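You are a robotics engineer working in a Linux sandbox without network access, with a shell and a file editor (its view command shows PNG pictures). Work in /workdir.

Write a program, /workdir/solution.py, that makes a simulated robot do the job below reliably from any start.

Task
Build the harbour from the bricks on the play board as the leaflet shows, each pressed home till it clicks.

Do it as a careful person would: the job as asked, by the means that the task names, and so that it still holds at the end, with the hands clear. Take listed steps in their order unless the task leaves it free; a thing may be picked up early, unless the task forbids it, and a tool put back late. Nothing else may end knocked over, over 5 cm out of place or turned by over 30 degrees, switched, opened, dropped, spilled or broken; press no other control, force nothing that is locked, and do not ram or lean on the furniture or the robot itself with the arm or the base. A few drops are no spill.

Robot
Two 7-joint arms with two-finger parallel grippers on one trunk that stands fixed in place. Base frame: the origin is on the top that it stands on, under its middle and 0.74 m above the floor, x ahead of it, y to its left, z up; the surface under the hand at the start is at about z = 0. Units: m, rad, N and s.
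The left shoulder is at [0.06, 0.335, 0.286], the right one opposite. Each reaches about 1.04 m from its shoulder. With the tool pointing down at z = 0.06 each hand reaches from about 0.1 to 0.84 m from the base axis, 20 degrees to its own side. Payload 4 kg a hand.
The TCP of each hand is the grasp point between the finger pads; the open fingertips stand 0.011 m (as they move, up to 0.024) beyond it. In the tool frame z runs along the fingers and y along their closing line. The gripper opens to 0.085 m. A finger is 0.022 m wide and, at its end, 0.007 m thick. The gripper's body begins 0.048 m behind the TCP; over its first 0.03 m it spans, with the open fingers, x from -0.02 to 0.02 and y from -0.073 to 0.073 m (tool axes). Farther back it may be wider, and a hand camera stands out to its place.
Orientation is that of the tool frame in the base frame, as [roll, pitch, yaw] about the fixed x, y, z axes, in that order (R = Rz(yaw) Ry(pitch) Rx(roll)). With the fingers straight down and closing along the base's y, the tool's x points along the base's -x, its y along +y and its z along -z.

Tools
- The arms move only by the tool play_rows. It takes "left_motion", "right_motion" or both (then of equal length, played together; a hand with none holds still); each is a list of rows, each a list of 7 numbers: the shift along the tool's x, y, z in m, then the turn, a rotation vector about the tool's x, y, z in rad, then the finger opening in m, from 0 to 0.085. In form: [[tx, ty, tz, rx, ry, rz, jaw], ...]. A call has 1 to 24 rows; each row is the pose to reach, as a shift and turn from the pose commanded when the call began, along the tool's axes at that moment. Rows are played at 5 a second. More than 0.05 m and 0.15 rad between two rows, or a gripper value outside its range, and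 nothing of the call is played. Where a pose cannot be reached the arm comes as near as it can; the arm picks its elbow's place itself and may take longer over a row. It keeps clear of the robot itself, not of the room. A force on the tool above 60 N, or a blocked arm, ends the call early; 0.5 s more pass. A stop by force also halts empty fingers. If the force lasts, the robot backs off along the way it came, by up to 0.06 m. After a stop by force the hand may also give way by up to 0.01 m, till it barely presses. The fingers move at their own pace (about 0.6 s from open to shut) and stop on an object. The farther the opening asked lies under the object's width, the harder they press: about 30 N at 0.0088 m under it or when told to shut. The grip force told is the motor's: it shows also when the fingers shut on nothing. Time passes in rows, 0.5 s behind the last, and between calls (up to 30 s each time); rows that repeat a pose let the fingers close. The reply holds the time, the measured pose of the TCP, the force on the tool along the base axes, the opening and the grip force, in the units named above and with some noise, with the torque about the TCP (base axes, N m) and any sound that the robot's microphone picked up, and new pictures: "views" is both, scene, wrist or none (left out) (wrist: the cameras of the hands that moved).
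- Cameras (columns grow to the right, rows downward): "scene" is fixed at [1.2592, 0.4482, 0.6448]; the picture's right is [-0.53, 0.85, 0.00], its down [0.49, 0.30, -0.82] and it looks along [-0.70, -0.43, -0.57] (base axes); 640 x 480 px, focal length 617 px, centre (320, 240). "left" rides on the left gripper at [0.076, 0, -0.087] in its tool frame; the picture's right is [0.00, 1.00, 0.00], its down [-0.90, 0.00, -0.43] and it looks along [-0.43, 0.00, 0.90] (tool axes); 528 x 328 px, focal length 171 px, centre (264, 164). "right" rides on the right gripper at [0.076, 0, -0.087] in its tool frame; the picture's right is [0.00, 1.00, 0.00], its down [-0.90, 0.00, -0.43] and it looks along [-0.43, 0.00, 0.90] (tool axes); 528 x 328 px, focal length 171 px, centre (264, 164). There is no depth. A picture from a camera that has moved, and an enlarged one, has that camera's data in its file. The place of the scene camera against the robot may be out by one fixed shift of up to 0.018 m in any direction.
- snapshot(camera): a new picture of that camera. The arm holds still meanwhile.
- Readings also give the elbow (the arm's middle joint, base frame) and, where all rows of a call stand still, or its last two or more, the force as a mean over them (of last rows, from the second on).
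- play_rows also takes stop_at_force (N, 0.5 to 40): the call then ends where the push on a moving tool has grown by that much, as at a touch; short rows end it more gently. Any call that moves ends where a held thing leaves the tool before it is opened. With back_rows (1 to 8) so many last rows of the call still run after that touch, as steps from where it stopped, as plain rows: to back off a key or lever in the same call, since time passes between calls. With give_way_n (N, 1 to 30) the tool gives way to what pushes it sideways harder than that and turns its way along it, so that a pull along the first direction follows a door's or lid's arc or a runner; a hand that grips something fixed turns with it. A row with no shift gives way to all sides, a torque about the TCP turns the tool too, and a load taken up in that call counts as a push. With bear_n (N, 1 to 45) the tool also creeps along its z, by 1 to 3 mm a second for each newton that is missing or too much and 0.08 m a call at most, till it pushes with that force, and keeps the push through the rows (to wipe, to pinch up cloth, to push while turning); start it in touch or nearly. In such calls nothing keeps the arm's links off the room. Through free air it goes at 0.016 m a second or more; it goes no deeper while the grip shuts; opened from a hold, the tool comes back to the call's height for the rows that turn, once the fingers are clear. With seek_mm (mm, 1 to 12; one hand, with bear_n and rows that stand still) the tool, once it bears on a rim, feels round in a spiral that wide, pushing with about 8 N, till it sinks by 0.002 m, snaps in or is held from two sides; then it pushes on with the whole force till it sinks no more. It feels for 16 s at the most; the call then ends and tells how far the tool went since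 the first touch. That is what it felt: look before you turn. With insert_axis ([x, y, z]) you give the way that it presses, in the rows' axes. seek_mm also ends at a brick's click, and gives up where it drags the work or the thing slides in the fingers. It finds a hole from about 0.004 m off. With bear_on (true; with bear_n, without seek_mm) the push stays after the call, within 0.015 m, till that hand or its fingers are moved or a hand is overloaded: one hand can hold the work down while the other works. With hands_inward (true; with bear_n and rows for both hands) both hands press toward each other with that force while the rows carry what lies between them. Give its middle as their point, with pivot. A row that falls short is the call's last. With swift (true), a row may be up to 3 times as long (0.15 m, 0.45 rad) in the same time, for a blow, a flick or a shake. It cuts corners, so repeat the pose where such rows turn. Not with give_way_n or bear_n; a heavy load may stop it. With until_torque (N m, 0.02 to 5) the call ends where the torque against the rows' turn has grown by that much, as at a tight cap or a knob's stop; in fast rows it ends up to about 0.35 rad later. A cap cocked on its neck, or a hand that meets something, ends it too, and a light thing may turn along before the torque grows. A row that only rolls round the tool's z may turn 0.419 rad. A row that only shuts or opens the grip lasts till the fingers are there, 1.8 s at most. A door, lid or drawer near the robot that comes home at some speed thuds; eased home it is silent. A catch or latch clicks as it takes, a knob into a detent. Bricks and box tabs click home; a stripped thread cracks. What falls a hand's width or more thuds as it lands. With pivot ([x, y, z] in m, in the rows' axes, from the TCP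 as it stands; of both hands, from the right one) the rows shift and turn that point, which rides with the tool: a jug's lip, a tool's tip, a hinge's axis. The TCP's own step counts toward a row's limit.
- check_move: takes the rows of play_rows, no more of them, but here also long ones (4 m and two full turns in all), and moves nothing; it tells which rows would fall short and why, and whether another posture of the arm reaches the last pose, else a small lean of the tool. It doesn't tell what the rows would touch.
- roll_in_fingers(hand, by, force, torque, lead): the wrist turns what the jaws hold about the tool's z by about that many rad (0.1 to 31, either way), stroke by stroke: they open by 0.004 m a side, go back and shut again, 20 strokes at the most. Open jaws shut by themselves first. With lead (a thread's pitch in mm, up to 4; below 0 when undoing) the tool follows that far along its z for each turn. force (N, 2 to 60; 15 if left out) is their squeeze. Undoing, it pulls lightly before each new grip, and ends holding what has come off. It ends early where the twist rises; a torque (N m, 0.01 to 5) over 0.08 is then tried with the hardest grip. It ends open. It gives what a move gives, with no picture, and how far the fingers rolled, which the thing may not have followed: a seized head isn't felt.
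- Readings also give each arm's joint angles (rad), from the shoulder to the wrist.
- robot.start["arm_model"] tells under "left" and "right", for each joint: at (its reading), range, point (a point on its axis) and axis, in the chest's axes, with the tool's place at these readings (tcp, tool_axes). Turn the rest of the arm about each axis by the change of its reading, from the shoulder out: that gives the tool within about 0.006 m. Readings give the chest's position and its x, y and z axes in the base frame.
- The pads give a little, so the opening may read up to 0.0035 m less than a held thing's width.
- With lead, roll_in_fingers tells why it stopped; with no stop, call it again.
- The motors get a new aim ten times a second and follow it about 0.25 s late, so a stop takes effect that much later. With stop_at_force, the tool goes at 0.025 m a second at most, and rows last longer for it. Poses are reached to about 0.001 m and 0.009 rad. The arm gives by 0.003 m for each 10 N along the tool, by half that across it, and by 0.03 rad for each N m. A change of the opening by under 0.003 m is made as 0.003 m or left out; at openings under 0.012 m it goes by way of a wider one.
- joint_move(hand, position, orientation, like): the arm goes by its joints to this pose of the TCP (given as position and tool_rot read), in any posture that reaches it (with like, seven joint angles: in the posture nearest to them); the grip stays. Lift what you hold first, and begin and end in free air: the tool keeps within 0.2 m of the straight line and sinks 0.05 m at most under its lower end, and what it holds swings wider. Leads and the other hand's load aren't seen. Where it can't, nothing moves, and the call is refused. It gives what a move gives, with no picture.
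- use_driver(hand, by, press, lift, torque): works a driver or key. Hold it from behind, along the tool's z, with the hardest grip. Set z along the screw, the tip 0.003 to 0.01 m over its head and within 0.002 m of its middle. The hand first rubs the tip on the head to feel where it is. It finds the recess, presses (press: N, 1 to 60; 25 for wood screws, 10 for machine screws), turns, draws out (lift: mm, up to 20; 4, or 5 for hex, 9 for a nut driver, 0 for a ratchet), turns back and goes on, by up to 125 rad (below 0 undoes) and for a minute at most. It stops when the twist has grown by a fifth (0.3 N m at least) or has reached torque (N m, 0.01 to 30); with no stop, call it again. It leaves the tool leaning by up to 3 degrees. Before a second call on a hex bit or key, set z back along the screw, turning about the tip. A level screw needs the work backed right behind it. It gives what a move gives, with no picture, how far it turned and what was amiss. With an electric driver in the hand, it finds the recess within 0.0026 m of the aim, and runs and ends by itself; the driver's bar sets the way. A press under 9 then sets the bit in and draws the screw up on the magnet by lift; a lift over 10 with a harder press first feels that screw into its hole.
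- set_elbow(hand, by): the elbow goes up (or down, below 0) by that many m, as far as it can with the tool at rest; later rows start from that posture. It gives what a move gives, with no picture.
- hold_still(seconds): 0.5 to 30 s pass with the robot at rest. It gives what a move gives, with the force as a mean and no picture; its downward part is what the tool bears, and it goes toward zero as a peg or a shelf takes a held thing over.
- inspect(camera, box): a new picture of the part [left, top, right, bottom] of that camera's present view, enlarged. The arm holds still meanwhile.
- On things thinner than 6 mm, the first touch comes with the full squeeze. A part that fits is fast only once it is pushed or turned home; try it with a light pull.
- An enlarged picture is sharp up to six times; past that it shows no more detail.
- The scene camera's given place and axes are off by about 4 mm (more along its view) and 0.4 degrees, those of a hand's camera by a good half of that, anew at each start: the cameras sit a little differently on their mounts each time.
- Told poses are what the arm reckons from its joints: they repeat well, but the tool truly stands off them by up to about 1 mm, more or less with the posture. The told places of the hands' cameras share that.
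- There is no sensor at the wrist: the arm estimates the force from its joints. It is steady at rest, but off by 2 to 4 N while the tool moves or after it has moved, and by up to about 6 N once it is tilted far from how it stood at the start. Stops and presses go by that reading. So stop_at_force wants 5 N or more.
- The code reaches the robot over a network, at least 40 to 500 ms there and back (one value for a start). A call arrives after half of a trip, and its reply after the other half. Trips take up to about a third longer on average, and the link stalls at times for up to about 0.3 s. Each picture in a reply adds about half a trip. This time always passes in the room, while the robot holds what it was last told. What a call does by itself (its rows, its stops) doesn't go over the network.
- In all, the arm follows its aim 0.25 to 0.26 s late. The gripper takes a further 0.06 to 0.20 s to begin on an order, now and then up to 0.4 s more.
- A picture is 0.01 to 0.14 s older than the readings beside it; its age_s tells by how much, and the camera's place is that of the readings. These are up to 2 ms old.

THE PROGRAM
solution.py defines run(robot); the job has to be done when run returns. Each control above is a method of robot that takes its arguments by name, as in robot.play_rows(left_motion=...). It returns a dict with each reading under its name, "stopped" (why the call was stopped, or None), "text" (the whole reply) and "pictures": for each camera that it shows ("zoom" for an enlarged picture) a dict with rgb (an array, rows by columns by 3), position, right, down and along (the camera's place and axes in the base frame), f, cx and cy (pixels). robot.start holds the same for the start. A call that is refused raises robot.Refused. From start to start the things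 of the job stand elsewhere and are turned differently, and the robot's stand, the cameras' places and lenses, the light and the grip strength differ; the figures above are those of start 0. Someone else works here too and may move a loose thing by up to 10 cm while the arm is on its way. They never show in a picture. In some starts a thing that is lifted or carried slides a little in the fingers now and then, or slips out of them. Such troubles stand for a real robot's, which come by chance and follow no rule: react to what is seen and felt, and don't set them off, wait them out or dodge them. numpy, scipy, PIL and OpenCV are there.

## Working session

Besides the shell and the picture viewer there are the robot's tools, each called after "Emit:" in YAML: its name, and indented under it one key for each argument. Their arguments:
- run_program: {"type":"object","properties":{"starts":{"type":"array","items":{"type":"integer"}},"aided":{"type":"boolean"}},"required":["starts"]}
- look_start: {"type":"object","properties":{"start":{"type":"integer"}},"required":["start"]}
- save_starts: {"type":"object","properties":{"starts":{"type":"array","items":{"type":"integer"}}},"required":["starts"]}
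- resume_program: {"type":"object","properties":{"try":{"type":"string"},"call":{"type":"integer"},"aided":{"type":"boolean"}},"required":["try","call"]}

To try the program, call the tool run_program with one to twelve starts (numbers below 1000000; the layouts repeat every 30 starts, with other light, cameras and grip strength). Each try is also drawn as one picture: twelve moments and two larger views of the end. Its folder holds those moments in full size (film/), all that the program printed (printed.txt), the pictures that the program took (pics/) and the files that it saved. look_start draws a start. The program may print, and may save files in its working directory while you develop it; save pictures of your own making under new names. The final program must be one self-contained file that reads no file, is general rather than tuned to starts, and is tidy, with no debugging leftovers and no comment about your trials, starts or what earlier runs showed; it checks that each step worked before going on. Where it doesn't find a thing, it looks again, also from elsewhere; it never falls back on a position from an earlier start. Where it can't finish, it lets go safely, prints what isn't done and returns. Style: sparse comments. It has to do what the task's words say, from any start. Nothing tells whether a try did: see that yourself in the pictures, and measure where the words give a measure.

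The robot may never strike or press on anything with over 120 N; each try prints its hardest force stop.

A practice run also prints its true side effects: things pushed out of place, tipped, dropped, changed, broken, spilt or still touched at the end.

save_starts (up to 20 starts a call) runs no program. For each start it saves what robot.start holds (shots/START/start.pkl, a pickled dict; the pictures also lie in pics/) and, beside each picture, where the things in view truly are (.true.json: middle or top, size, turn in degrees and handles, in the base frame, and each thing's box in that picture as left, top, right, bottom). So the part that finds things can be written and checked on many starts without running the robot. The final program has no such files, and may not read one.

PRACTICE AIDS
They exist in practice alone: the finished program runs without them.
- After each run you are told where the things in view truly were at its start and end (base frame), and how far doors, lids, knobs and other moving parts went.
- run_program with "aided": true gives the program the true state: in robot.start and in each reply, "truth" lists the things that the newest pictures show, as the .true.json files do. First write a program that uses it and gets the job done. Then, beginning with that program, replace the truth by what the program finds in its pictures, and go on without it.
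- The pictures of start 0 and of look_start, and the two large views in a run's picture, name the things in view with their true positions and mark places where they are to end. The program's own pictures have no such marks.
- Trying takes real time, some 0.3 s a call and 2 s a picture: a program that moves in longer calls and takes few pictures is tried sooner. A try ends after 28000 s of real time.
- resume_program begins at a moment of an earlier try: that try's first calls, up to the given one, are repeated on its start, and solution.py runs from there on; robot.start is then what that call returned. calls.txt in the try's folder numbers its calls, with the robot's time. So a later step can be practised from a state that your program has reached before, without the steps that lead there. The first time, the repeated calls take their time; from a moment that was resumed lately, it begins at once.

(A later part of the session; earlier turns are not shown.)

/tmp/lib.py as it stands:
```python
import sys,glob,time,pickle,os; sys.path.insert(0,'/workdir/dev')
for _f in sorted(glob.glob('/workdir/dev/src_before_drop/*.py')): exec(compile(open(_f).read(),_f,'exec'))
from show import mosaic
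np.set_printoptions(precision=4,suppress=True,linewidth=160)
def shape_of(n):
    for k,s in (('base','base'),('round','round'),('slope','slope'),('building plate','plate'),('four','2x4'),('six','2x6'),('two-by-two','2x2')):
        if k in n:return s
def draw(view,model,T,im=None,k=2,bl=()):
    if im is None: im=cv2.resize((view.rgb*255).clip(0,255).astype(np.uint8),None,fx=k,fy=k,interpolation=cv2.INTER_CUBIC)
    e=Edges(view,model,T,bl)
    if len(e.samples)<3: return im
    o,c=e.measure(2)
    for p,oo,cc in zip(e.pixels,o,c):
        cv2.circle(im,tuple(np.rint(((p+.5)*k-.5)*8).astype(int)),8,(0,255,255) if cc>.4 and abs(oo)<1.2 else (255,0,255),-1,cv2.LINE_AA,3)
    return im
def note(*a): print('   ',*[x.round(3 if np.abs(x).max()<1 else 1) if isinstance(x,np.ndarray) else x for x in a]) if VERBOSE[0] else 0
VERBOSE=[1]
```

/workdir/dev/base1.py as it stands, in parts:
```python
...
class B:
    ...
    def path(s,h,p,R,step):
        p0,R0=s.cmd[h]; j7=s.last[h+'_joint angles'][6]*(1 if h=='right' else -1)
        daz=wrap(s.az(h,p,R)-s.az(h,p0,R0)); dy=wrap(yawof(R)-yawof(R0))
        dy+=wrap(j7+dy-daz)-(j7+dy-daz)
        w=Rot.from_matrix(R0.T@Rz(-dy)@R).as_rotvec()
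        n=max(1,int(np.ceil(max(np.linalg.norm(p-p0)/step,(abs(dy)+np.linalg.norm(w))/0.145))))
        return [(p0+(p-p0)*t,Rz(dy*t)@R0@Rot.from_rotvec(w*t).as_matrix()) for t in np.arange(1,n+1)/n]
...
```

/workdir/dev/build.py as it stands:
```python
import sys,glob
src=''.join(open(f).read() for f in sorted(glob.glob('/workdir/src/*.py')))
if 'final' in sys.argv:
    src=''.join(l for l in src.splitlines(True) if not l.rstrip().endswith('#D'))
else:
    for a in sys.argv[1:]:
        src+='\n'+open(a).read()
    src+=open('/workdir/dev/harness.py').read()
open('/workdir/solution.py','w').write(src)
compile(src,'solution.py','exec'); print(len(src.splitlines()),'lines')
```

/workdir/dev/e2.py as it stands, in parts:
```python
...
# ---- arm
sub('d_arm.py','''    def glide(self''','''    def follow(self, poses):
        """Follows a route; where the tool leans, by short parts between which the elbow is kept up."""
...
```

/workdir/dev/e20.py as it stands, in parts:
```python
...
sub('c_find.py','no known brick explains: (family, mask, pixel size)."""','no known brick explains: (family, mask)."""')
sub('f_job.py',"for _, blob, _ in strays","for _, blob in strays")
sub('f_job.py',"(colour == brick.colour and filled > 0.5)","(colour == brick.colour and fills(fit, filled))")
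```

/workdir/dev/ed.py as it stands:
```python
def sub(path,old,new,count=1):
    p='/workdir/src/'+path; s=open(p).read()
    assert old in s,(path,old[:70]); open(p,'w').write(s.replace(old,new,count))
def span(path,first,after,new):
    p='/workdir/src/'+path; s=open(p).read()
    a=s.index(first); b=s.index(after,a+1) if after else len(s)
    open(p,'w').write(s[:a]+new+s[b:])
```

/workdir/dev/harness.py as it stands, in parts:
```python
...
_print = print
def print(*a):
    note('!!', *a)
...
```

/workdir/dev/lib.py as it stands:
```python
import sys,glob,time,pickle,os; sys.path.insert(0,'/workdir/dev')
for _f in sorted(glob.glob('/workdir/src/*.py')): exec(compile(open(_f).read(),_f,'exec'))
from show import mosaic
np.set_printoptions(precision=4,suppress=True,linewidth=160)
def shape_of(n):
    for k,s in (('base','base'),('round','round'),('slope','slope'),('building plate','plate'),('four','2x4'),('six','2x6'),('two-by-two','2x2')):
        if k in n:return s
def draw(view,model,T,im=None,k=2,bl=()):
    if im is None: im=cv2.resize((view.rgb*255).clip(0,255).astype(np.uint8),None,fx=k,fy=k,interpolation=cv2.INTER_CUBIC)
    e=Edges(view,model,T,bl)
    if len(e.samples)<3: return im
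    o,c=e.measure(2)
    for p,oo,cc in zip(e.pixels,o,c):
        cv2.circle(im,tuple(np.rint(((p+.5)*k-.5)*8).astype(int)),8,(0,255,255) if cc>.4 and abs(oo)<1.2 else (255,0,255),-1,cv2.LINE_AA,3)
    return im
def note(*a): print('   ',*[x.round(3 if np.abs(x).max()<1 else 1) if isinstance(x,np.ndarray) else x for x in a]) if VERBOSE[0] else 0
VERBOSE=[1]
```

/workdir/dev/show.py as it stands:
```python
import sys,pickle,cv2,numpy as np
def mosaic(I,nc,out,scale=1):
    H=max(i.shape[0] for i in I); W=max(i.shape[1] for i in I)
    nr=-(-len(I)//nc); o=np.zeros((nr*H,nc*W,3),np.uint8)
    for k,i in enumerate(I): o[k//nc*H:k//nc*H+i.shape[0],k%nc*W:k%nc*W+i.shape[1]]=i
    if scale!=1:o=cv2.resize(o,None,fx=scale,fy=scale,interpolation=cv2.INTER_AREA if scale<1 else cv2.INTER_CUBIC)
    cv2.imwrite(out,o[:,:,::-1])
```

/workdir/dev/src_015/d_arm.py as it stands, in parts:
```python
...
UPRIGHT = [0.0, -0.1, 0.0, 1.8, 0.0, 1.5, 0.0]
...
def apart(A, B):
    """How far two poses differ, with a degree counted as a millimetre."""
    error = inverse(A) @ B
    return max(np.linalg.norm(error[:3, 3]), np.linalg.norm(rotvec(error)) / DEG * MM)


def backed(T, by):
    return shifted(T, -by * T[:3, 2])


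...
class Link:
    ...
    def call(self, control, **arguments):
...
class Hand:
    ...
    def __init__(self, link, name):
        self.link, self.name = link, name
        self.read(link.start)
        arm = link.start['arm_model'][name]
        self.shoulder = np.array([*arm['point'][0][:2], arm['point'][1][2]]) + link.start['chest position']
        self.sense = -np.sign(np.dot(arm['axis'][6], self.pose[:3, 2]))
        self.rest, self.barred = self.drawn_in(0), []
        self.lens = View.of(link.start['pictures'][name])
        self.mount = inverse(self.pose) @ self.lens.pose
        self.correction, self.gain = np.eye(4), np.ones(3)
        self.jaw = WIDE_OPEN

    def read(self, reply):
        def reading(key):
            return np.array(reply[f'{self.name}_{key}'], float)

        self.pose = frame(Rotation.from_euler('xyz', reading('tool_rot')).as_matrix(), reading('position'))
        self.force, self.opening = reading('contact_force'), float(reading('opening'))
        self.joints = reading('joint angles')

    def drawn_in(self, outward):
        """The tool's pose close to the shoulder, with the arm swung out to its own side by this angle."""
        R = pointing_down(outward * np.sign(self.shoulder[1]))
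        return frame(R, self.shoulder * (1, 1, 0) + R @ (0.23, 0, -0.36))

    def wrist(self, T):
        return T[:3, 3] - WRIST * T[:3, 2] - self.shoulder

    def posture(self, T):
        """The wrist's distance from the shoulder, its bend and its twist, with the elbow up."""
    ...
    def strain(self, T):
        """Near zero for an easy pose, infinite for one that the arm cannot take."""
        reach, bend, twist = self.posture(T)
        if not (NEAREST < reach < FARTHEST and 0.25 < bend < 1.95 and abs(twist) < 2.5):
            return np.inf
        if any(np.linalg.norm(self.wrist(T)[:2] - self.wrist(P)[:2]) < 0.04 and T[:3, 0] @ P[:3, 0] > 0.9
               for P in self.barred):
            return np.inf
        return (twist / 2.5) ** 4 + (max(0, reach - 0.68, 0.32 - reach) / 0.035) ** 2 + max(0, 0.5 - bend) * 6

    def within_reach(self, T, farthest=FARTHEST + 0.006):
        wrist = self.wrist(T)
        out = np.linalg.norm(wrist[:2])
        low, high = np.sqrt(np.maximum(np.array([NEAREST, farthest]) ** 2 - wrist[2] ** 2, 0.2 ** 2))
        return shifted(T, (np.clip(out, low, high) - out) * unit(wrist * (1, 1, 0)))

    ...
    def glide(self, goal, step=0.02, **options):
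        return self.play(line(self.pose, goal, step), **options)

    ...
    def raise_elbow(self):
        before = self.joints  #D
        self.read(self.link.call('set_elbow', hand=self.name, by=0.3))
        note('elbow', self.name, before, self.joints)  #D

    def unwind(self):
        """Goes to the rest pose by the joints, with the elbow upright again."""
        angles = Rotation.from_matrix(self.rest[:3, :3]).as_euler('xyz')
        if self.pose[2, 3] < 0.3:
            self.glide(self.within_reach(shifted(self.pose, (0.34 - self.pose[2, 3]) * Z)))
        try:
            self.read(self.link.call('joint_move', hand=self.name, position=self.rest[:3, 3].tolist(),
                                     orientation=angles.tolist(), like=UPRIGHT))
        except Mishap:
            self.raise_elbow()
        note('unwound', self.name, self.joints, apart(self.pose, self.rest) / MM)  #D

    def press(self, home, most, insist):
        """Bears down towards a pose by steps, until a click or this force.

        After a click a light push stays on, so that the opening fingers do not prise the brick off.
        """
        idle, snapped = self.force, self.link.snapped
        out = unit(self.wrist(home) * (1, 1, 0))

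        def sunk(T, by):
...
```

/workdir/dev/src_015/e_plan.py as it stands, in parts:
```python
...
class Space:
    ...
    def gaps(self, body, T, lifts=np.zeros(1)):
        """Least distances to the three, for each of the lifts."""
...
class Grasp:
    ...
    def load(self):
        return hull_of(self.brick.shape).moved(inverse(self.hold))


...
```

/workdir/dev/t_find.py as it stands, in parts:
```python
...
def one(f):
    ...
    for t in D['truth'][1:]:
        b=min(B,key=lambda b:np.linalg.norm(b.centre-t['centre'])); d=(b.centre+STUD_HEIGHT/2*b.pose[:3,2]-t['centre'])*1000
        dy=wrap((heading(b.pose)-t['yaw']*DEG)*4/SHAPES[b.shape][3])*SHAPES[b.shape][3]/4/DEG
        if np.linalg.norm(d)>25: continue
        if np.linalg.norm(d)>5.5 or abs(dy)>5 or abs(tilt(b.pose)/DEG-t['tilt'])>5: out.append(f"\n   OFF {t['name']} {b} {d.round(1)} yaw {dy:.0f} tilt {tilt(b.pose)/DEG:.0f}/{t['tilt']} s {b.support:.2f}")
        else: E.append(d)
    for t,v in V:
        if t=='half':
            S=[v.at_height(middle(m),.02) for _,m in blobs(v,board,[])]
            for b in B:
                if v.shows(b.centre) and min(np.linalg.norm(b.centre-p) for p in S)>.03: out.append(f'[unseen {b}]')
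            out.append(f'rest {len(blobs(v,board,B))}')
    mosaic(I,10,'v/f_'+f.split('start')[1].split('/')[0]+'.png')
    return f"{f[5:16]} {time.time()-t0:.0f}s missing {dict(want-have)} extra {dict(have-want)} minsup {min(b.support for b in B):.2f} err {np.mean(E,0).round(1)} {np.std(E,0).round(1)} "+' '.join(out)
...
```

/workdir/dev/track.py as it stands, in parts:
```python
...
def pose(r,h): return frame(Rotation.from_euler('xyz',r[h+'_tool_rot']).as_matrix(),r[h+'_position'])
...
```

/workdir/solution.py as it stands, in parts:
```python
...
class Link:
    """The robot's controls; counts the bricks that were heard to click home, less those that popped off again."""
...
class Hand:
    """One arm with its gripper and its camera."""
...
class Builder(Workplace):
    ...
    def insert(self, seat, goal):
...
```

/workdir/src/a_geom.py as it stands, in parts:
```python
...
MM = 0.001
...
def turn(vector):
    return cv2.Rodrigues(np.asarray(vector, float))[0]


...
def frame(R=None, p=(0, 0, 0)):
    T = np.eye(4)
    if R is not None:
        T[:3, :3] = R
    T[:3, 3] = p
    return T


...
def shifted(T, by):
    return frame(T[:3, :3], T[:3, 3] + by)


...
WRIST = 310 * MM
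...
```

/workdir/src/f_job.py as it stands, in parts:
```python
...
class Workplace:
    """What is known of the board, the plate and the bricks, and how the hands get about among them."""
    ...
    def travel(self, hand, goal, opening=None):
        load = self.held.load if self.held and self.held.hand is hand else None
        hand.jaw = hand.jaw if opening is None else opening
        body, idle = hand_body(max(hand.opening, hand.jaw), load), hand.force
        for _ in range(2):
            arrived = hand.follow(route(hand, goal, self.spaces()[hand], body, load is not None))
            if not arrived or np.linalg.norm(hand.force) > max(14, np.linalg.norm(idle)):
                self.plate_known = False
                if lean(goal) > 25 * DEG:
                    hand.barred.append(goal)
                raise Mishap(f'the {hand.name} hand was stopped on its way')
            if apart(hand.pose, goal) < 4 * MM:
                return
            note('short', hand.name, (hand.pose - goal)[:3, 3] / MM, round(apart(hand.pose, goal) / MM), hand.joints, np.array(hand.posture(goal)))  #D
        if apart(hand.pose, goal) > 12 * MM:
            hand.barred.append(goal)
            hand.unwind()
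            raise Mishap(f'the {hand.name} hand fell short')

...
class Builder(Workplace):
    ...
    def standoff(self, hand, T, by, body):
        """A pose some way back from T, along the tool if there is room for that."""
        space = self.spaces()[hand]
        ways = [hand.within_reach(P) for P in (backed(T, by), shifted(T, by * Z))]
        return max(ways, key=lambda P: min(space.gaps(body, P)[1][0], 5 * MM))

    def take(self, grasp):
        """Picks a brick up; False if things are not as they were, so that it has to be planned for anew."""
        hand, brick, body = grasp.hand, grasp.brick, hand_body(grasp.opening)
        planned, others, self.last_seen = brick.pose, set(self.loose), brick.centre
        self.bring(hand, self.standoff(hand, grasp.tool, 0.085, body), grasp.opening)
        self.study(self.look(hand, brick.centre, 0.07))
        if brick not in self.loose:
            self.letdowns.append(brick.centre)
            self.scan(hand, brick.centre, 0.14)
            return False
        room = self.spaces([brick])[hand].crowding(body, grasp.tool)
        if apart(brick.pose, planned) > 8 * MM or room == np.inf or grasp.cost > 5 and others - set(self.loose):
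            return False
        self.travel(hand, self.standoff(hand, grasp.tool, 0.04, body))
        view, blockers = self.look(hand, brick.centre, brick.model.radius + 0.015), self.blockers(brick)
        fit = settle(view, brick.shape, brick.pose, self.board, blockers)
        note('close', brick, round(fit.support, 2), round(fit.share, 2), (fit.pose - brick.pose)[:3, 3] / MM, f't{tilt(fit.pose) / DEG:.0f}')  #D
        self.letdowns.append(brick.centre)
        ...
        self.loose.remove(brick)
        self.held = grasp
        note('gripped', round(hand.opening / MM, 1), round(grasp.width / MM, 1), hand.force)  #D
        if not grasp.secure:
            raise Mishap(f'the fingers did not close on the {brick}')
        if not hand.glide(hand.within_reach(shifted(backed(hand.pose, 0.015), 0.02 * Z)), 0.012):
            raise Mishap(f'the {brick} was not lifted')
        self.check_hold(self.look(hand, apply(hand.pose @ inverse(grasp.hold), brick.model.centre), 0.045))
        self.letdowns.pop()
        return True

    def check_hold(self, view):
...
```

View /workdir/v/a.png

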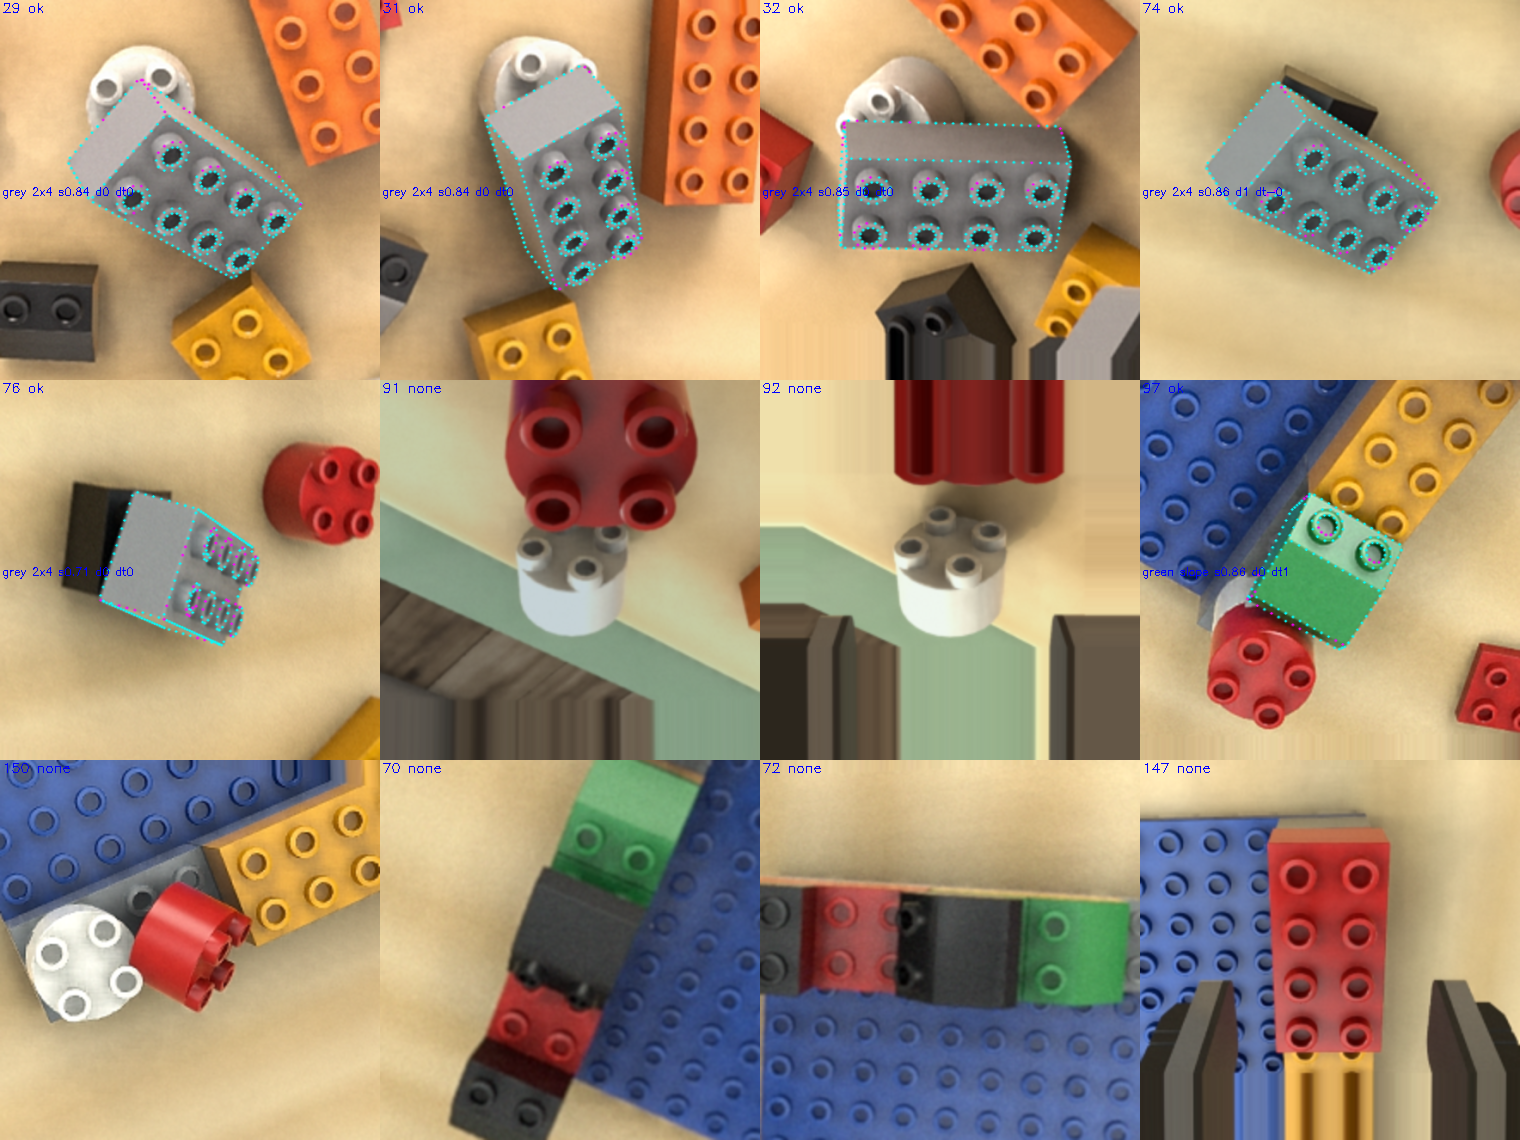

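```bash
cd /workdir; export OMP_NUM_THREADS=1; cat > dev/e23.py <<'E'
from ed import *
sub('d_arm.py',"""        if any(np.linalg.norm(self.wrist(T)[:2] - self.wrist(P)[:2]) < 0.04 and T[:3, 0] @ P[:3, 0] > 0.9
               for P in self.barred):
            return np.inf
        return (twist / 2.5) ** 4 + (max(0, reach - 0.68, 0.32 - reach) / 0.035) ** 2 + max(0, 0.5 - bend) * 6
""","""        failures = sum(np.linalg.norm((T - P)[:3, 3]) < 0.1 and np.sum(T[:3, :3] * P[:3, :3]) > 2.64 for P in self.shunned)
        stretch = max(0, reach - 0.68, 0.32 - reach) / 0.035
        return (twist / 2.5) ** 4 + stretch ** 2 + 6 * max(0, 0.5 - bend) + 7 * failures
""")
sub('d_arm.py',"self.rest, self.barred =","self.rest, self.shunned =")
sub('d_arm.py','''"""Near zero for an easy pose, infinite for one that the arm cannot take."""''','''"""Near zero for an easy pose, more for one like those that have failed, infinite for one out of reach."""''')
sub('f_job.py',"hand.barred","hand.shunned",99)
span('f_job.py',"        ways = [hand.within_reach(P) for P in (backed(T, by)","    def take","""        ways = [hand.within_reach(P) for way in (by, 0.04) for P in (backed(T, way), shifted(T, way * Z))]
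        return max(ways, key=lambda P: min(space.gaps(body, P)[1][0], 5 * MM) - 4 * MM * (hand.strain(P) == np.inf))

""")
sub('f_job.py',"""        if brick not in self.loose:
            self.letdowns.append(brick.centre)
""","""        if brick not in self.loose:
            self.letdowns.append(brick.centre)
            hand.shunned.append(grasp.tool)
""")
sub('f_job.py',"""        self.letdowns.append(brick.centre)
        if fit.support < 0.45 or""","""        self.letdowns.append(brick.centre)
        hand.shunned.append(grasp.tool)
        if fit.support < 0.45 or""")
sub('f_job.py',"""        self.letdowns.pop()
""","""        self.letdowns.pop()
        hand.shunned.pop()
""")
span('d_arm.py',"    def unwind(self):","    def press","""    def swing(self, T, like):
        angles = Rotation.from_matrix(T[:3, :3]).as_euler('xyz')
        self.read(self.link.call('joint_move', hand=self.name, position=T[:3, 3].tolist(), orientation=angles.tolist(),
                                 like=list(map(float, like))))

    def unwind(self):
        \"\"\"Goes to the rest pose by the joints, with the elbow upright again.\"\"\"
        if self.pose[2, 3] < 0.3:
            self.glide(self.within_reach(shifted(self.pose, (0.34 - self.pose[2, 3]) * Z)))
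        with suppress(Mishap):
            return self.swing(self.rest, UPRIGHT)
        self.raise_elbow()
        if self.joints[5] < 0:
            # A wrist that is bent the wrong way has to pass through its straight position.
            ahead = self.drawn_in(0)
            straight = ahead @ frame(None, -WRIST * Z) @ frame(turn(1.4 * Y)) @ frame(None, WRIST * Z)
            self.swing(straight, UPRIGHT[:5] + [0, 0])
            self.swing(ahead, UPRIGHT)
        note('unwound', self.name, self.joints, apart(self.pose, self.rest) / MM)  #D

""")
E
cd dev && python3 e23.py && cd .. && (time python3 dev/t_find.py) 2>&1 | cut -c1-220; dev/lg.sh 015_start23 1380 1440 200
```

```text
007_start0/ 16s missing {('red', '2x4'): 1} extra {} minsup 0.67 err [ 0.7 -0.4 -0.6] [0.3 0.6 1. ]  rest 1 rest 0
007_start27 14s missing {} extra {} minsup 0.64 err [ 0.3 -0.8 -0.3] [0.7 1.2 0.5]  
   OFF green two-by-two sloped brick green slope [-1.8  0.7  6. ] yaw 111 tilt 89/90 s 0.71 rest 2 rest 0
007_start5/ 75s missing {('green', 'slope'): 1, ('black', 'round'): 1} extra {} minsup 0.62 err [-0.6  0.2 -0.3] [0.3 0.3 0.2]  rest 13 rest 4
008_start1/ 19s missing {('grey', '2x4'): 1, ('orange', '2x6'): 1} extra {} minsup 0.68 err [-0.5 -1.  -0. ] [0.6 1.  1.5]  rest 2 rest 1
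008_start11 13s missing {('red', '2x4'): 1, ('orange', '2x6'): 1} extra {} minsup 0.69 err [ 0.1 -0.7 -0.5] [0.3 0.6 0.7]  rest 2 rest 0
008_start12 21s missing {} extra {} minsup 0.67 err [ 1.   0.3 -0.3] [1.4 0.4 1.1]  rest 0 rest 0
008_start16 16s missing {('orange', '2x6'): 1} extra {} minsup 0.73 err [-1.2  1.6 -0.4] [0.4 0.4 0.4]  
   OFF grey two-by-four brick grey 2x4 [-1.4 -0.9 -3.6] yaw -0 tilt 7/0 s 0.73 rest 2 rest 0
008_start2/ 16s missing {} extra {} minsup 0.70 err [-0.   1.6 -0.2] [1.4 0.8 0.2]  rest 1 rest 0
008_start20 8s missing {('grey', '2x4'): 2, ('orange', '2x6'): 1, ('black', 'round'): 1} extra {} minsup 0.79 err [ 1.9 -1.2 -0.1] [0.6 0.9 1. ]  rest 2 rest 2
008_start24 17s missing {('white', 'round'): 1, ('orange', '2x6'): 1} extra {} minsup 0.70 err [ 1.2 -0.5 -0.3] [1.1 0.8 0.2]  
   OFF grey two-by-four brick grey 2x4 [ 3.9  1.8 -3.7] yaw 0 tilt 6/0 s 0.81 rest 1 rest 2
008_start26 15s missing {} extra {} minsup 0.66 err [ 0.1 -0.6 -1. ] [0.9 0.6 1.3]  rest 0 rest 0
008_start3/ 32s missing {('grey', '2x4'): 1} extra {} minsup 0.61 err [-0.2 -1.3 -0.8] [0.6 0.4 1.2]  
   OFF white round brick white round [-0.9 -1.7  0.4] yaw -7 tilt 27/27 s 0.61 rest 1 rest 6
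008_start4/ 14s missing {('grey', '2x4'): 1} extra {} minsup 0.70 err [ 1.3 -0.9 -0.6] [0.6 1.  0.6]  rest 2 rest 1
008_start6/ 20s missing {} extra {} minsup 0.62 err [-1.4  1.5 -0.4] [0.4 0.7 0.3]  rest 3 rest 1
008_start8/ 27s missing {('orange', '2x6'): 1} extra {} minsup 0.63 err [ 0.4 -0.2  0. ] [0.3 0.4 1. ]  rest 1 rest 3

real	2m53.184s
user	5m0.972s
sys	0m1.180s
[1385 2568] === built 19 white slope 19
[1385 2568] plan right black round [ 0.548 -0.396  0.012] cost 1.4 lean 17 hold 0 [ 0.   0.  31.3]
[1387 2573] REFUSED it found no way there; nothing moved
[1388 2574] elbow right [ 2.4  0.3  2.7  1.9  3.  -1.5 -2.8] [ 2.4  0.3  2.7  1.9  3.  -1.5 -2.8]
[1388 2574] unwound right [ 2.4  0.3  2.7  1.9  3.  -1.5 -2.8] 1.4456832294800515
[1390 2579] doubt black round [ 0.548 -0.397  0.013] 0.23 black 0.95
[1395 2586] REFUSED it found no way there; nothing moved
[1396 2589] elbow right [ 1.3  0.7  2.4  1.9  2.7 -1.8 -2.1] [ 2.2  0.3  2.6  1.9  3.  -1.5 -2.8]
[1396 2589] unwound right [ 2.2  0.3  2.6  1.9  3.  -1.5 -2.8] 0.6403124237433329
[1399 2592] found ['black round [ 0.543 -0.394  0.014] t17 s0.80']
[1399 2592] plan right black round [ 0.543 -0.394  0.014] cost 1.4 lean 17 hold 0 [ 0.   0.  31.3]
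[1401 2598] REFUSED it found no way there; nothing moved
[1402 2600] elbow right [ 1.6  0.5  2.4  1.9  2.8 -1.6 -2.4] [ 2.1  0.3  2.5  1.9  3.  -1.5 -2.7]
[1402 2600] unwound right [ 2.1  0.3  2.5  1.9  3.  -1.5 -2.7] 1.529705854077854
[1406 2608] close black round 0.77 1.0 [ 0.758 -0.48   0.214] t18
[1412 2621] elbow right [ 0.9  1.4  1.7  1.9  1.6 -1.5 -2.8] [ 0.8  0.8  0.9  1.9  2.2 -0.7 -3. ]
[1414 2625] SOUND heard: thud
[1415 2626] DROPPED black round [ 0.584 -0.155  0.141] 0.0
[1415 2626] !! dropped on purpose; trying again
[1420 2634] elbow right [ 1.7  0.5  2.   2.   2.5 -1.1 -2.6] [ 1.8  0.3  1.9  2.   2.8 -1.  -2.9]
[1422 2638] elbow right [ 1.8  0.5  2.4  1.9  2.8 -1.6 -2.5] [ 2.2  0.3  2.6  1.9  3.  -1.5 -2.8]
[1423 2638] REFUSED it found no way there; nothing moved
[1424 2640] elbow right [ 2.2  0.3  2.6  1.9  3.  -1.5 -2.8] [ 2.5  0.2  2.8  1.9  3.  -1.5 -2.9]
[1424 2640] unwound right [ 2.5  0.2  2.8  1.9  3.  -1.5 -2.9] 0.4898979485566595
[1427 2645] review 0.72 [ 2.3  0.8 -1.3] [0.262 0.335 0.526]
[1427 2645] covered 2
[1430 2651] REFUSED it found no way there; nothing moved
[1431 2654] elbow right [ 1.7  0.5  2.4  1.9  2.8 -1.6 -2.4] [ 2.5  0.3  2.8  1.9  3.  -1.5 -2.9]
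[1431 2654] unwound right [ 2.5  0.3  2.8  1.9  3.  -1.5 -2.9] 2.1213203435596144
[1435 2661] REFUSED it found no way there; nothing moved
[1436 2664] elbow right [ 1.7  0.5  2.4  1.9  2.8 -1.6 -2.4] [ 2.4  0.3  2.7  1.9  3.  -1.5 -2.8]
[1436 2664] unwound right [ 2.4  0.3  2.7  1.9  3.  -1.5 -2.8] 1.7029386365925867
[1440 2671] REFUSED it found no way there; nothing moved
```

```bash
cd /workdir; export OMP_NUM_THREADS=1; sed -i "s#glob.glob('/workdir/src/\*.py')#glob.glob(os.environ.get('SRC','/workdir/src')+'/*.py')#" dev/lib.py; sed -i 's/for _,m in blobs/for _,m,*_r in blobs/' dev/t_find.py; SRC=/workdir/dev/src_015 python3 dev/t_find.py 2>&1 | cut -c1-150 | grep -v OFF; grep -n "elbow\|unwound\|short\|REFUSED" runs/015_start23/log.txt | cut -c1-190 | awk -F'[][]' '{split($2,a," "); if (a[1]<1390) print}' | tail -32
```

```text
007_start0/ 13s missing {('red', '2x4'): 1} extra {} minsup 0.67 err [ 0.7 -0.4 -0.6] [0.3 0.6 1. ]  rest 1 rest 0
007_start27 12s missing {} extra {} minsup 0.64 err [ 0.3 -0.8 -0.3] [0.7 1.2 0.5]  
007_start5/ 63s missing {('green', 'slope'): 1, ('black', 'round'): 1} extra {} minsup 0.62 err [-0.6  0.2 -0.3] [0.3 0.3 0.2]  rest 13 rest 4
008_start1/ 12s missing {('grey', '2x4'): 1, ('orange', '2x6'): 1} extra {} minsup 0.64 err [-0.5 -1.  -0. ] [0.6 1.  1.5]  rest 2 rest 1
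008_start11 10s missing {('red', '2x4'): 1, ('green', 'slope'): 1, ('orange', '2x6'): 1} extra {} minsup 0.62 err [ 0.  -0.7 -0.5] [0.3 0.6 0.8]  rest
008_start12 14s missing {} extra {} minsup 0.67 err [ 1.   0.3 -0.3] [1.4 0.4 1.1]  rest 0 rest 0
008_start16 15s missing {('orange', '2x6'): 1} extra {} minsup 0.73 err [-1.2  1.6 -0.4] [0.4 0.4 0.4]  
008_start2/ 16s missing {} extra {} minsup 0.70 err [-0.   1.6 -0.2] [1.4 0.8 0.2]  rest 1 rest 0
008_start20 9s missing {('grey', '2x4'): 2, ('orange', '2x6'): 1, ('black', 'round'): 1} extra {} minsup 0.79 err [ 1.9 -1.2 -0.1] [0.6 0.9 1. ]  rest
008_start24 15s missing {('white', 'round'): 1, ('orange', '2x6'): 1} extra {} minsup 0.70 err [ 1.2 -0.5 -0.3] [1.1 0.8 0.2]  
008_start26 13s missing {} extra {} minsup 0.66 err [ 0.1 -0.6 -1. ] [0.9 0.6 1.3]  rest 0 rest 0
008_start3/ 20s missing {('grey', '2x4'): 1} extra {} minsup 0.61 err [-0.2 -1.3 -0.8] [0.6 0.4 1.2]  
008_start4/ 13s missing {('grey', '2x4'): 1} extra {} minsup 0.52 err [ 1.3 -0.8 -0.6] [0.6 1.  0.6]  
008_start6/ 18s missing {} extra {} minsup 0.62 err [-1.4  1.5 -0.4] [0.4 0.7 0.3]  rest 3 rest 1
008_start8/ 23s missing {('orange', '2x6'): 1} extra {} minsup 0.63 err [ 0.4 -0.2  0. ] [0.3 0.4 1. ]  rest 1 rest 3
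621:[1301 2410] elbow right [ 2.2  0.3  2.6  1.9  3.  -1.5 -2.8] [ 2.4  0.3  2.7  1.9  3.  -1.5 -2.8]
622:[1301 2410] unwound right [ 2.4  0.3  2.7  1.9  3.  -1.5 -2.8] 1.860107523773803
638:[1322 2438] REFUSED it found no way there; nothing moved
639:[1323 2440] elbow right [ 2.4  0.3  2.7  1.9  3.  -1.5 -2.8] [ 2.4  0.3  2.7  1.9  3.  -1.5 -2.8]
640:[1323 2440] unwound right [ 2.4  0.3  2.7  1.9  3.  -1.5 -2.8] 1.860107523773803
647:[1338 2464] REFUSED it found no way there; nothing moved
648:[1339 2466] elbow right [ 2.4  0.3  2.7  1.9  3.  -1.5 -2.8] [ 2.4  0.3  2.7  1.9  3.  -1.5 -2.8]
649:[1339 2466] unwound right [ 2.4  0.3  2.7  1.9  3.  -1.5 -2.8] 1.8788294228055198
650:[1342 2473] REFUSED it found no way there; nothing moved
651:[1343 2474] elbow right [ 2.4  0.3  2.7  1.9  3.  -1.5 -2.8] [ 2.4  0.3  2.7  1.9  3.  -1.5 -2.8]
652:[1343 2474] unwound right [ 2.4  0.3  2.7  1.9  3.  -1.5 -2.8] 1.860107523773803
655:[1350 2501] REFUSED it found no way there; nothing moved
656:[1351 2504] elbow right [ 1.6  0.5  2.4  1.9  2.8 -1.7 -2.3] [ 2.3  0.3  2.6  1.9  3.  -1.5 -2.8]
657:[1351 2504] unwound right [ 2.3  0.3  2.6  1.9  3.  -1.5 -2.8] 0.7280109889280261
658:[1355 2511] REFUSED it found no way there; nothing moved
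659:[1356 2513] elbow right [ 2.3  0.3  2.6  1.9  3.  -1.5 -2.8] [ 2.3  0.3  2.6  1.9  3.  -1.5 -2.8]
660:[1356 2513] unwound right [ 2.3  0.3  2.6  1.9  3.  -1.5 -2.8] 0.7483314773547856
661:[1360 2522] REFUSED it found no way there; nothing moved
662:[1361 2524] elbow right [ 1.7  0.5  2.4  1.9  2.8 -1.6 -2.4] [ 2.2  0.3  2.6  1.9  3.  -1.5 -2.8]
663:[1361 2524] unwound right [ 2.2  0.3  2.6  1.9  3.  -1.5 -2.8] 1.2247448713916045
664:[1365 2532] REFUSED it found no way there; nothing moved
665:[1366 2534] elbow right [ 2.2  0.3  2.6  1.9  3.  -1.5 -2.8] [ 2.5  0.2  2.8  1.9  3.1 -1.5 -2.9]
666:[1366 2534] unwound right [ 2.5  0.2  2.8  1.9  3.1 -1.5 -2.9] 1.268857754044963
669:[1371 2544] REFUSED it found no way there; nothing moved
670:[1372 2547] elbow right [ 1.7  0.5  2.4  1.9  2.8 -1.6 -2.4] [ 2.4  0.3  2.7  1.9  3.  -1.5 -2.8]
671:[1372 2547] unwound right [ 2.4  0.3  2.7  1.9  3.  -1.5 -2.8] 1.4798648586948213
674:[1375 2551] REFUSED it found no way there; nothing moved
675:[1376 2553] elbow right [ 2.4  0.3  2.7  1.9  3.  -1.5 -2.8] [ 2.4  0.3  2.7  1.9  3.  -1.5 -2.8]
676:[1376 2553] unwound right [ 2.4  0.3  2.7  1.9  3.  -1.5 -2.8] 1.407124727946976
685:[1387 2573] REFUSED it found no way there; nothing moved
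686:[1388 2574] elbow right [ 2.4  0.3  2.7  1.9  3.  -1.5 -2.8] [ 2.4  0.3  2.7  1.9  3.  -1.5 -2.8]
687:[1388 2574] unwound right [ 2.4  0.3  2.7  1.9  3.  -1.5 -2.8] 1.4456832294800515
```

```bash
cd /workdir; export OMP_NUM_THREADS=1; python3 - <<'E'
import pickle,numpy as np
np.set_printoptions(precision=2,suppress=True,linewidth=200)
st,C=pickle.load(open('runs/015_start23/calls.pkl','rb'))
J=[(i,n,np.array(r['right_joint angles']),r['right_position'],r['right_tool_rot']) for i,(n,k,r) in enumerate(C,1) if 'right_joint angles' in r]
k=next(k for k,j in enumerate(J) if j[2][5]<0)
for j in J[k-6:k+14]: print(*j)
print(np.array(st['arm_model']['right']['range']))
E
```

```text
1252 play_rows [ 0.33  1.03  0.26  0.78 -0.23  1.36  0.13] [0.7069, -0.1673, 0.1266] [-3.138, -0.002, 0.274]
1254 play_rows [ 0.33  1.07  0.26  0.83 -0.23  1.26  0.14] [0.7068, -0.1706, 0.0796] [3.142, 0.004, 0.274]
1256 play_rows [ 0.33  1.12  0.25  0.85 -0.24  1.19  0.15] [0.7085, -0.1691, 0.0405] [-3.141, 0.001, 0.275]
1257 play_rows [ 0.33  1.12  0.25  0.85 -0.24  1.19  0.15] [0.7084, -0.1692, 0.0405] [-3.141, 0.001, 0.275]
1258 play_rows [ 0.33  1.08  0.25  0.83 -0.23  1.26  0.14] [0.7081, -0.1695, 0.0744] [-3.141, 0.001, 0.275]
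1260 play_rows [ 0.41  0.64  0.05  1.64 -0.26  0.54  0.5 ] [0.5974, -0.084, 0.1282] [3.14, -0.347, 0.674]
1261 play_rows [-0.02  0.66 -0.65  2.05 -0.34 -0.03  0.96] [0.4994, -0.0043, 0.1305] [-3.135, -0.668, 1.025]
1262 set_elbow [ 0.09  0.61 -0.49  2.05  0.97 -0.1  -0.39] [0.5087, -0.0035, 0.1336] [3.124, -0.688, 1.026]
1263 play_rows [ 0.14  0.62 -0.41  2.06  1.4  -0.14 -0.82] [0.4897, -0.0053, 0.1165] [-3.116, -0.642, 1.029]
1264 play_rows [ 0.18  0.61 -0.33  2.06  1.26 -0.2  -0.68] [0.4991, -0.0053, 0.1185] [-3.126, -0.672, 1.028]
1265 play_rows [ 0.19  0.61 -0.34  2.06  1.26 -0.2  -0.68] [0.499, -0.005, 0.1186] [-3.128, -0.672, 1.028]
1266 play_rows [ 0.19  0.61 -0.34  2.06  1.26 -0.2  -0.68] [0.499, -0.005, 0.1186] [-3.128, -0.672, 1.028]
1267 play_rows [ 0.19  0.61 -0.34  2.06  1.26 -0.2  -0.68] [0.499, -0.005, 0.1186] [-3.128, -0.672, 1.028]
1268 play_rows [ 0.19  0.61 -0.33  2.06  1.26 -0.2  -0.68] [0.499, -0.005, 0.1186] [-3.128, -0.672, 1.028]
1269 play_rows [ 0.22  0.49 -0.28  2.02  1.91 -0.26 -1.38] [0.4995, -0.0052, 0.1689] [-3.128, -0.672, 1.03]
1270 play_rows [ 0.91  0.72  0.7   1.2   2.64 -1.25 -2.73] [0.5669, -0.0063, 0.2252] [3.136, -0.129, 0.646]
1271 set_elbow [ 0.73  0.67  0.33  1.19  2.9  -1.18 -2.9 ] [0.5673, -0.0062, 0.2255] [3.14, -0.131, 0.647]
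1272 play_rows [ 0.69  0.81  0.36  0.87  2.88 -1.49 -3.01] [0.5839, -0.0065, 0.239] [-3.141, 0.0, 0.552]
1277 play_rows [ 1.74  0.46  2.38  1.87  2.83 -1.61 -2.46] [0.2909, -0.3303, 0.3614] [-3.14, 0.002, -0.004]
1279 set_elbow [ 2.2   0.3   2.56  1.87  2.98 -1.52 -2.75] [0.2911, -0.3306, 0.3614] [-3.14, 0.0, -0.004]
[[-3.05  3.05]
 [-2.2   2.2 ]
 [-3.05  3.05]
 [ 0.03  2.53]
 [-3.05  3.05]
 [-2.04  2.04]
 [-3.05  3.05]]
```

```bash
cd /workdir; export OMP_NUM_THREADS=1; cat > dev/x_flip.py <<'E'
def run(robot):
    w=Workplace(robot); h=w.hands[1]
    def P(p,r): return frame(Rotation.from_euler('xyz',r).as_matrix(),p)
    h.glide(h.rest,0.04)
    for p,r in (([0.7081,-0.1695,0.15],[-3.141,0.001,0.275]),([0.5974,-0.084,0.1282],[3.14,-0.347,0.674]),([0.4994,-0.0043,0.1305],[-3.135,-0.668,1.025])):
        h.glide(P(p,r),0.04); note(h.joints,np.array(h.posture(h.pose)))
    h.raise_elbow()
    for p,r in (([0.4897,-0.0053,0.1165],[-3.116,-0.642,1.029]),([0.499,-0.005,0.1186],[-3.128,-0.672,1.028]),([0.499,-0.005,0.1686],[-3.128,-0.672,1.028]),([0.5669,-0.0063,0.2252],[3.136,-0.129,0.646])):
        h.glide(P(p,r),0.04); note(h.joints,np.array(h.posture(h.pose)))
    h.glide(h.rest,0.04); note(h.joints)
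    if h.joints[5]>0:
        ahead=h.drawn_in(0); straight = ahead @ frame(None, -WRIST * Z) @ frame(turn(1.4 * Y)) @ frame(None, WRIST * Z)
        note(straight[:3,3],np.array(h.posture(straight)))
        for T,like in ((straight,[0,-.1,0,1.8,2.9,-.2,-2.9]),(ahead,[0,-.1,0,1.8,3,-1.5,-3])):
            try: h.swing(T,like)
            except Mishap as m: note(m)
            note('forced',h.joints)
    h.raise_elbow()
    for _ in range(2):
        try: h.unwind()
        except Mishap as m: note(m)
        note(h.joints,h.pose[:3,3])
    _print('\n'.join(_LOG))
E
python3 dev/build.py dev/x_flip.py
```

```text
2379 lines
```

Emit:
run_program:
  starts: [23]
  aided: true

```text
start 23: the program ran to its end; ended at 55 s after 19 calls; force stops 0; side effects: none; picture: runs/016_start23/film.png
truly, at the start (base frame, m): blue base plate middle [0.639, 0.0, 0.014], turned -158.0 degrees; grey two-by-four brick middle [0.478, 0.251, 0.021], turned 151.0 degrees; grey two-by-four brick middle [0.629, -0.37, 0.021], turned -148.0 degrees; grey two-by-four brick middle [0.705, 0.399, 0.018], turned 43.0 degrees; red two-by-four brick middle [0.549, 0.308, 0.021], turned 91.0 degrees; yellow two-by-four brick middle [0.503, -0.291, 0.021], turned 12.0 degrees; white round brick middle [0.688, 0.178, 0.021], turned -115.0 degrees; red two-by-four brick middle [0.48, -0.356, 0.021], turned -17.0 degrees; red round brick middle [0.694, -0.276, 0.021], turned 164.0 degrees; green two-by-two sloped brick middle [0.703, -0.225, 0.021], turned -167.0 degrees; green two-by-two sloped brick middle [0.652, -0.161, 0.021], turned -37.0 degrees; black two-by-two sloped brick middle [0.577, -0.166, 0.021], turned -159.0 degrees; black two-by-two sloped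 brick middle [0.615, 0.338, 0.021], turned 119.0 degrees; white round brick middle [0.626, -0.229, 0.021], turned 176.0 degrees; yellow two-by-two brick middle [0.545, 0.228, 0.021], turned -86.0 degrees; red two-by-two building plate middle [0.612, -0.283, 0.014], turned 94.0 degrees
truly, at the end (base frame, m): blue base plate middle [0.639, 0.0, 0.014], turned -158.0 degrees; grey two-by-four brick middle [0.478, 0.251, 0.021], turned 151.0 degrees; grey two-by-four brick middle [0.629, -0.37, 0.021], turned -148.0 degrees; grey two-by-four brick middle [0.705, 0.399, 0.018], turned 43.0 degrees; red two-by-four brick middle [0.549, 0.308, 0.021], turned 91.0 degrees; yellow two-by-four brick middle [0.503, -0.291, 0.021], turned 12.0 degrees; white round brick middle [0.688, 0.178, 0.021], turned -115.0 degrees; red two-by-four brick middle [0.48, -0.356, 0.021], turned -17.0 degrees; red round brick middle [0.694, -0.276, 0.021], turned 164.0 degrees; green two-by-two sloped brick middle [0.703, -0.225, 0.021], turned -167.0 degrees; green two-by-two sloped brick middle [0.652, -0.161, 0.021], turned -37.0 degrees; black two-by-two sloped brick middle [0.577, -0.166, 0.021], turned -159.0 degrees; black two-by-two sloped brick middle [0.615, 0.338, 0.021], turned 119.0 degrees; white round brick middle [0.626, -0.229, 0.021], turned 176.0 degrees; yellow two-by-two brick middle [0.545, 0.228, 0.021], turned -86.0 degrees; red two-by-two building plate middle [0.612, -0.283, 0.014], turned 94.0 degrees
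[3 5] [-0.5  1.1 -2.3  1.8  0.9  2.   3.1] [ 0.5  1.4 -1.9]
[4 6] [-0.5  1.1 -2.3  1.8  0.9  2.   3.1] [ 0.5  1.4 -1.9]
[5 7] [-0.5  1.1 -2.3  1.8  0.9  2.   3.1] [ 0.5  1.3 -1.9]
[6 9] elbow right [-0.5  1.1 -2.3  1.8  0.9  2.   3.1] [-0.5  1.1 -2.3  1.8  0.9  2.   3.1]
[7 10] [-0.5  1.1 -2.3  1.8  0.9  2.1  3.1] [ 0.5  1.3 -1.9]
[8 11] [-0.5  1.1 -2.3  1.8  0.9  2.   3.1] [ 0.5  1.3 -1.9]
[9 12] [-0.5  1.1 -2.3  1.8  0.9  2.   3.1] [ 0.5  1.3 -1.9]
[10 13] [-0.5  1.1 -2.3  1.8  0.9  2.   3.1] [ 0.5  1.3 -1.9]
[11 14] [-0.5  1.1 -2.3  1.8  0.9  2.   3.1]
[11 14] [ 0.595 -0.33   0.617] [0.448 0.081 0.   ]
[12 32] forced [-0.1 -0.2 -0.1  1.8  2.7 -0.1 -2.7]
[13 36] forced [-0.5 -0.2 -0.4  1.9  3.1 -1.5 -3. ]
[14 38] elbow right [-0.5 -0.2 -0.4  1.9  3.1 -1.5 -3. ] [-0.5 -0.2 -0.4  1.9  3.1 -1.5 -3. ]
[15 38] REFUSED it found no way there; nothing moved
[16 39] elbow right [-0.5 -0.2 -0.4  1.9  3.1 -1.5 -3. ] [-0.5 -0.2 -0.4  1.9  3.1 -1.5 -3. ]
[18 54] unwound right [-0.1 -0.2 -0.1  1.9 -0.   1.5  0. ] 0.39801130058549955
[18 54] [-0.1 -0.2 -0.1  1.9 -0.   1.5  0. ] [ 0.29 -0.33  0.36]
[19 55] [-0.1 -0.2 -0.1  1.9 -0.   1.5  0. ] [ 0.29 -0.33  0.36]
 [19 55] real 55 cpu 1
```

```bash
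cd /workdir; export OMP_NUM_THREADS=1; python3 - <<'E'
import sys; sys.path.insert(0,'dev')
from lib import *
st,C=pickle.load(open('runs/016_start23/calls.pkl','rb'))
class R: start=st
h=Hand(Link(R),'right')
print(h.posture(frame(Rotation.from_euler('xyz',[-3.128,-0.672,1.028]).as_matrix(),[0.499,-0.005,0.1186])))
E
python3 dev/build.py final; awk 'length>120{print FILENAME":"FNR": "length}' solution.py | wc -l; awk 'length>120{print FNR": "$0}' solution.py; python3 -m pyflakes solution.py 2>&1 | head
```

```text
(np.float64(0.3848791148444514), np.float64(0.37882903342963214), np.float64(2.293263384890065))
2290 lines
18
208:         rows.append([*(x * PITCH * X + radius * out), -out[1], out[0], 0, *-Z, *(sense * out), HOLE, radius * np.pi / 12])
772:     best = max((climb(fit_plate(view, model, T, apply(T, THIN * Z), blockers)) for T in guesses), key=lambda f: f.evidence)
806:     colour = max((c for c, s in sorted(KINDS) if s == shape), key=lambda c: share(*HUES.get(c, [c])) * weights.get(c, 4))
880:     if tilt(fit.pose) < 7 * DEG and abs(fit.pose[2, 3] - BOARD_TOP) < -0.02 * ray[2] and board.inset(flat[:3, 3]) > -3 * MM:
988:         for part in [part for part in patches(cv2.morphologyEx(mask, cv2.MORPH_OPEN, disc(2))) if (part & inside).any()][:1]:
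1037:     for pitch, sunk, yaw in product(range(-40, 41, 10), (-4, 0, 4, 8), (-30, -15, 0, 15, 30, 45) if spin > 0.1 else (0,)):
1146:         failures = sum(np.linalg.norm((T - P)[:3, 3]) < 0.1 and np.sum(T[:3, :3] * P[:3, :3]) > 2.64 for P in self.shunned)
1388:     heights = (heights[:, None] - 1.2 * np.maximum(np.abs(along[:, None] - along) - slack, 0) - 1e3 * (heights <= floor)[:, None])
1465:         sign * face for face in lying_faces(shape) for sign in (1, -1) if (solid.planes[:, :3] @ face * sign).max() > 0.99)]
1523:         options = sorted({(shallow + off + tight, depth, side * slide, gap) for (depth, shallow), (slide, off), side, (gap, tight)
1554:     return [frame(pointing_down(yaw), place) for yaw in np.arange(4) * np.pi / 2 if SHAPES[shape][3] == 1 or yaw % np.pi == 0]
1746:         fit = fit_plate(view, harbour(tuple(self.built)), self.plate, np.array([*point[:2], BOARD_TOP + THIN]), blockers)
1763:         """Looks at the plate from above, for its pose and for bricks that lie on it; False if it is not clearly seen."""
1862:                 costs.append(min(seating(hand, bricks[k], hold, 2 * PITCH, space)[0] for hold in square_holds(bricks[k].shape)))
1879:                         swept.distance(brick.body.corners * (1, 1, 0) + 12 * MM * Z).min() < 5 * MM for brick in self.loose)
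2026:                   if abs(other.pose[2, 3] - seat.pose[2, 3]) < MM and other.body.distance(seat.body.corners).min() < 2 * MM]
2105:             covered = any(other.body.distance(seat.model.moved(seat.pose).studs + 2 * MM * Z).min() < 0 for other in self.built)
2128:         fit = max((refine([crop], brick.model, shifted(brick.pose, lift * Z), prior, (4, 3, 2, 2, 1.5, 1.5), self.blockers(brick))
python3.13: No module named pyflakes
```

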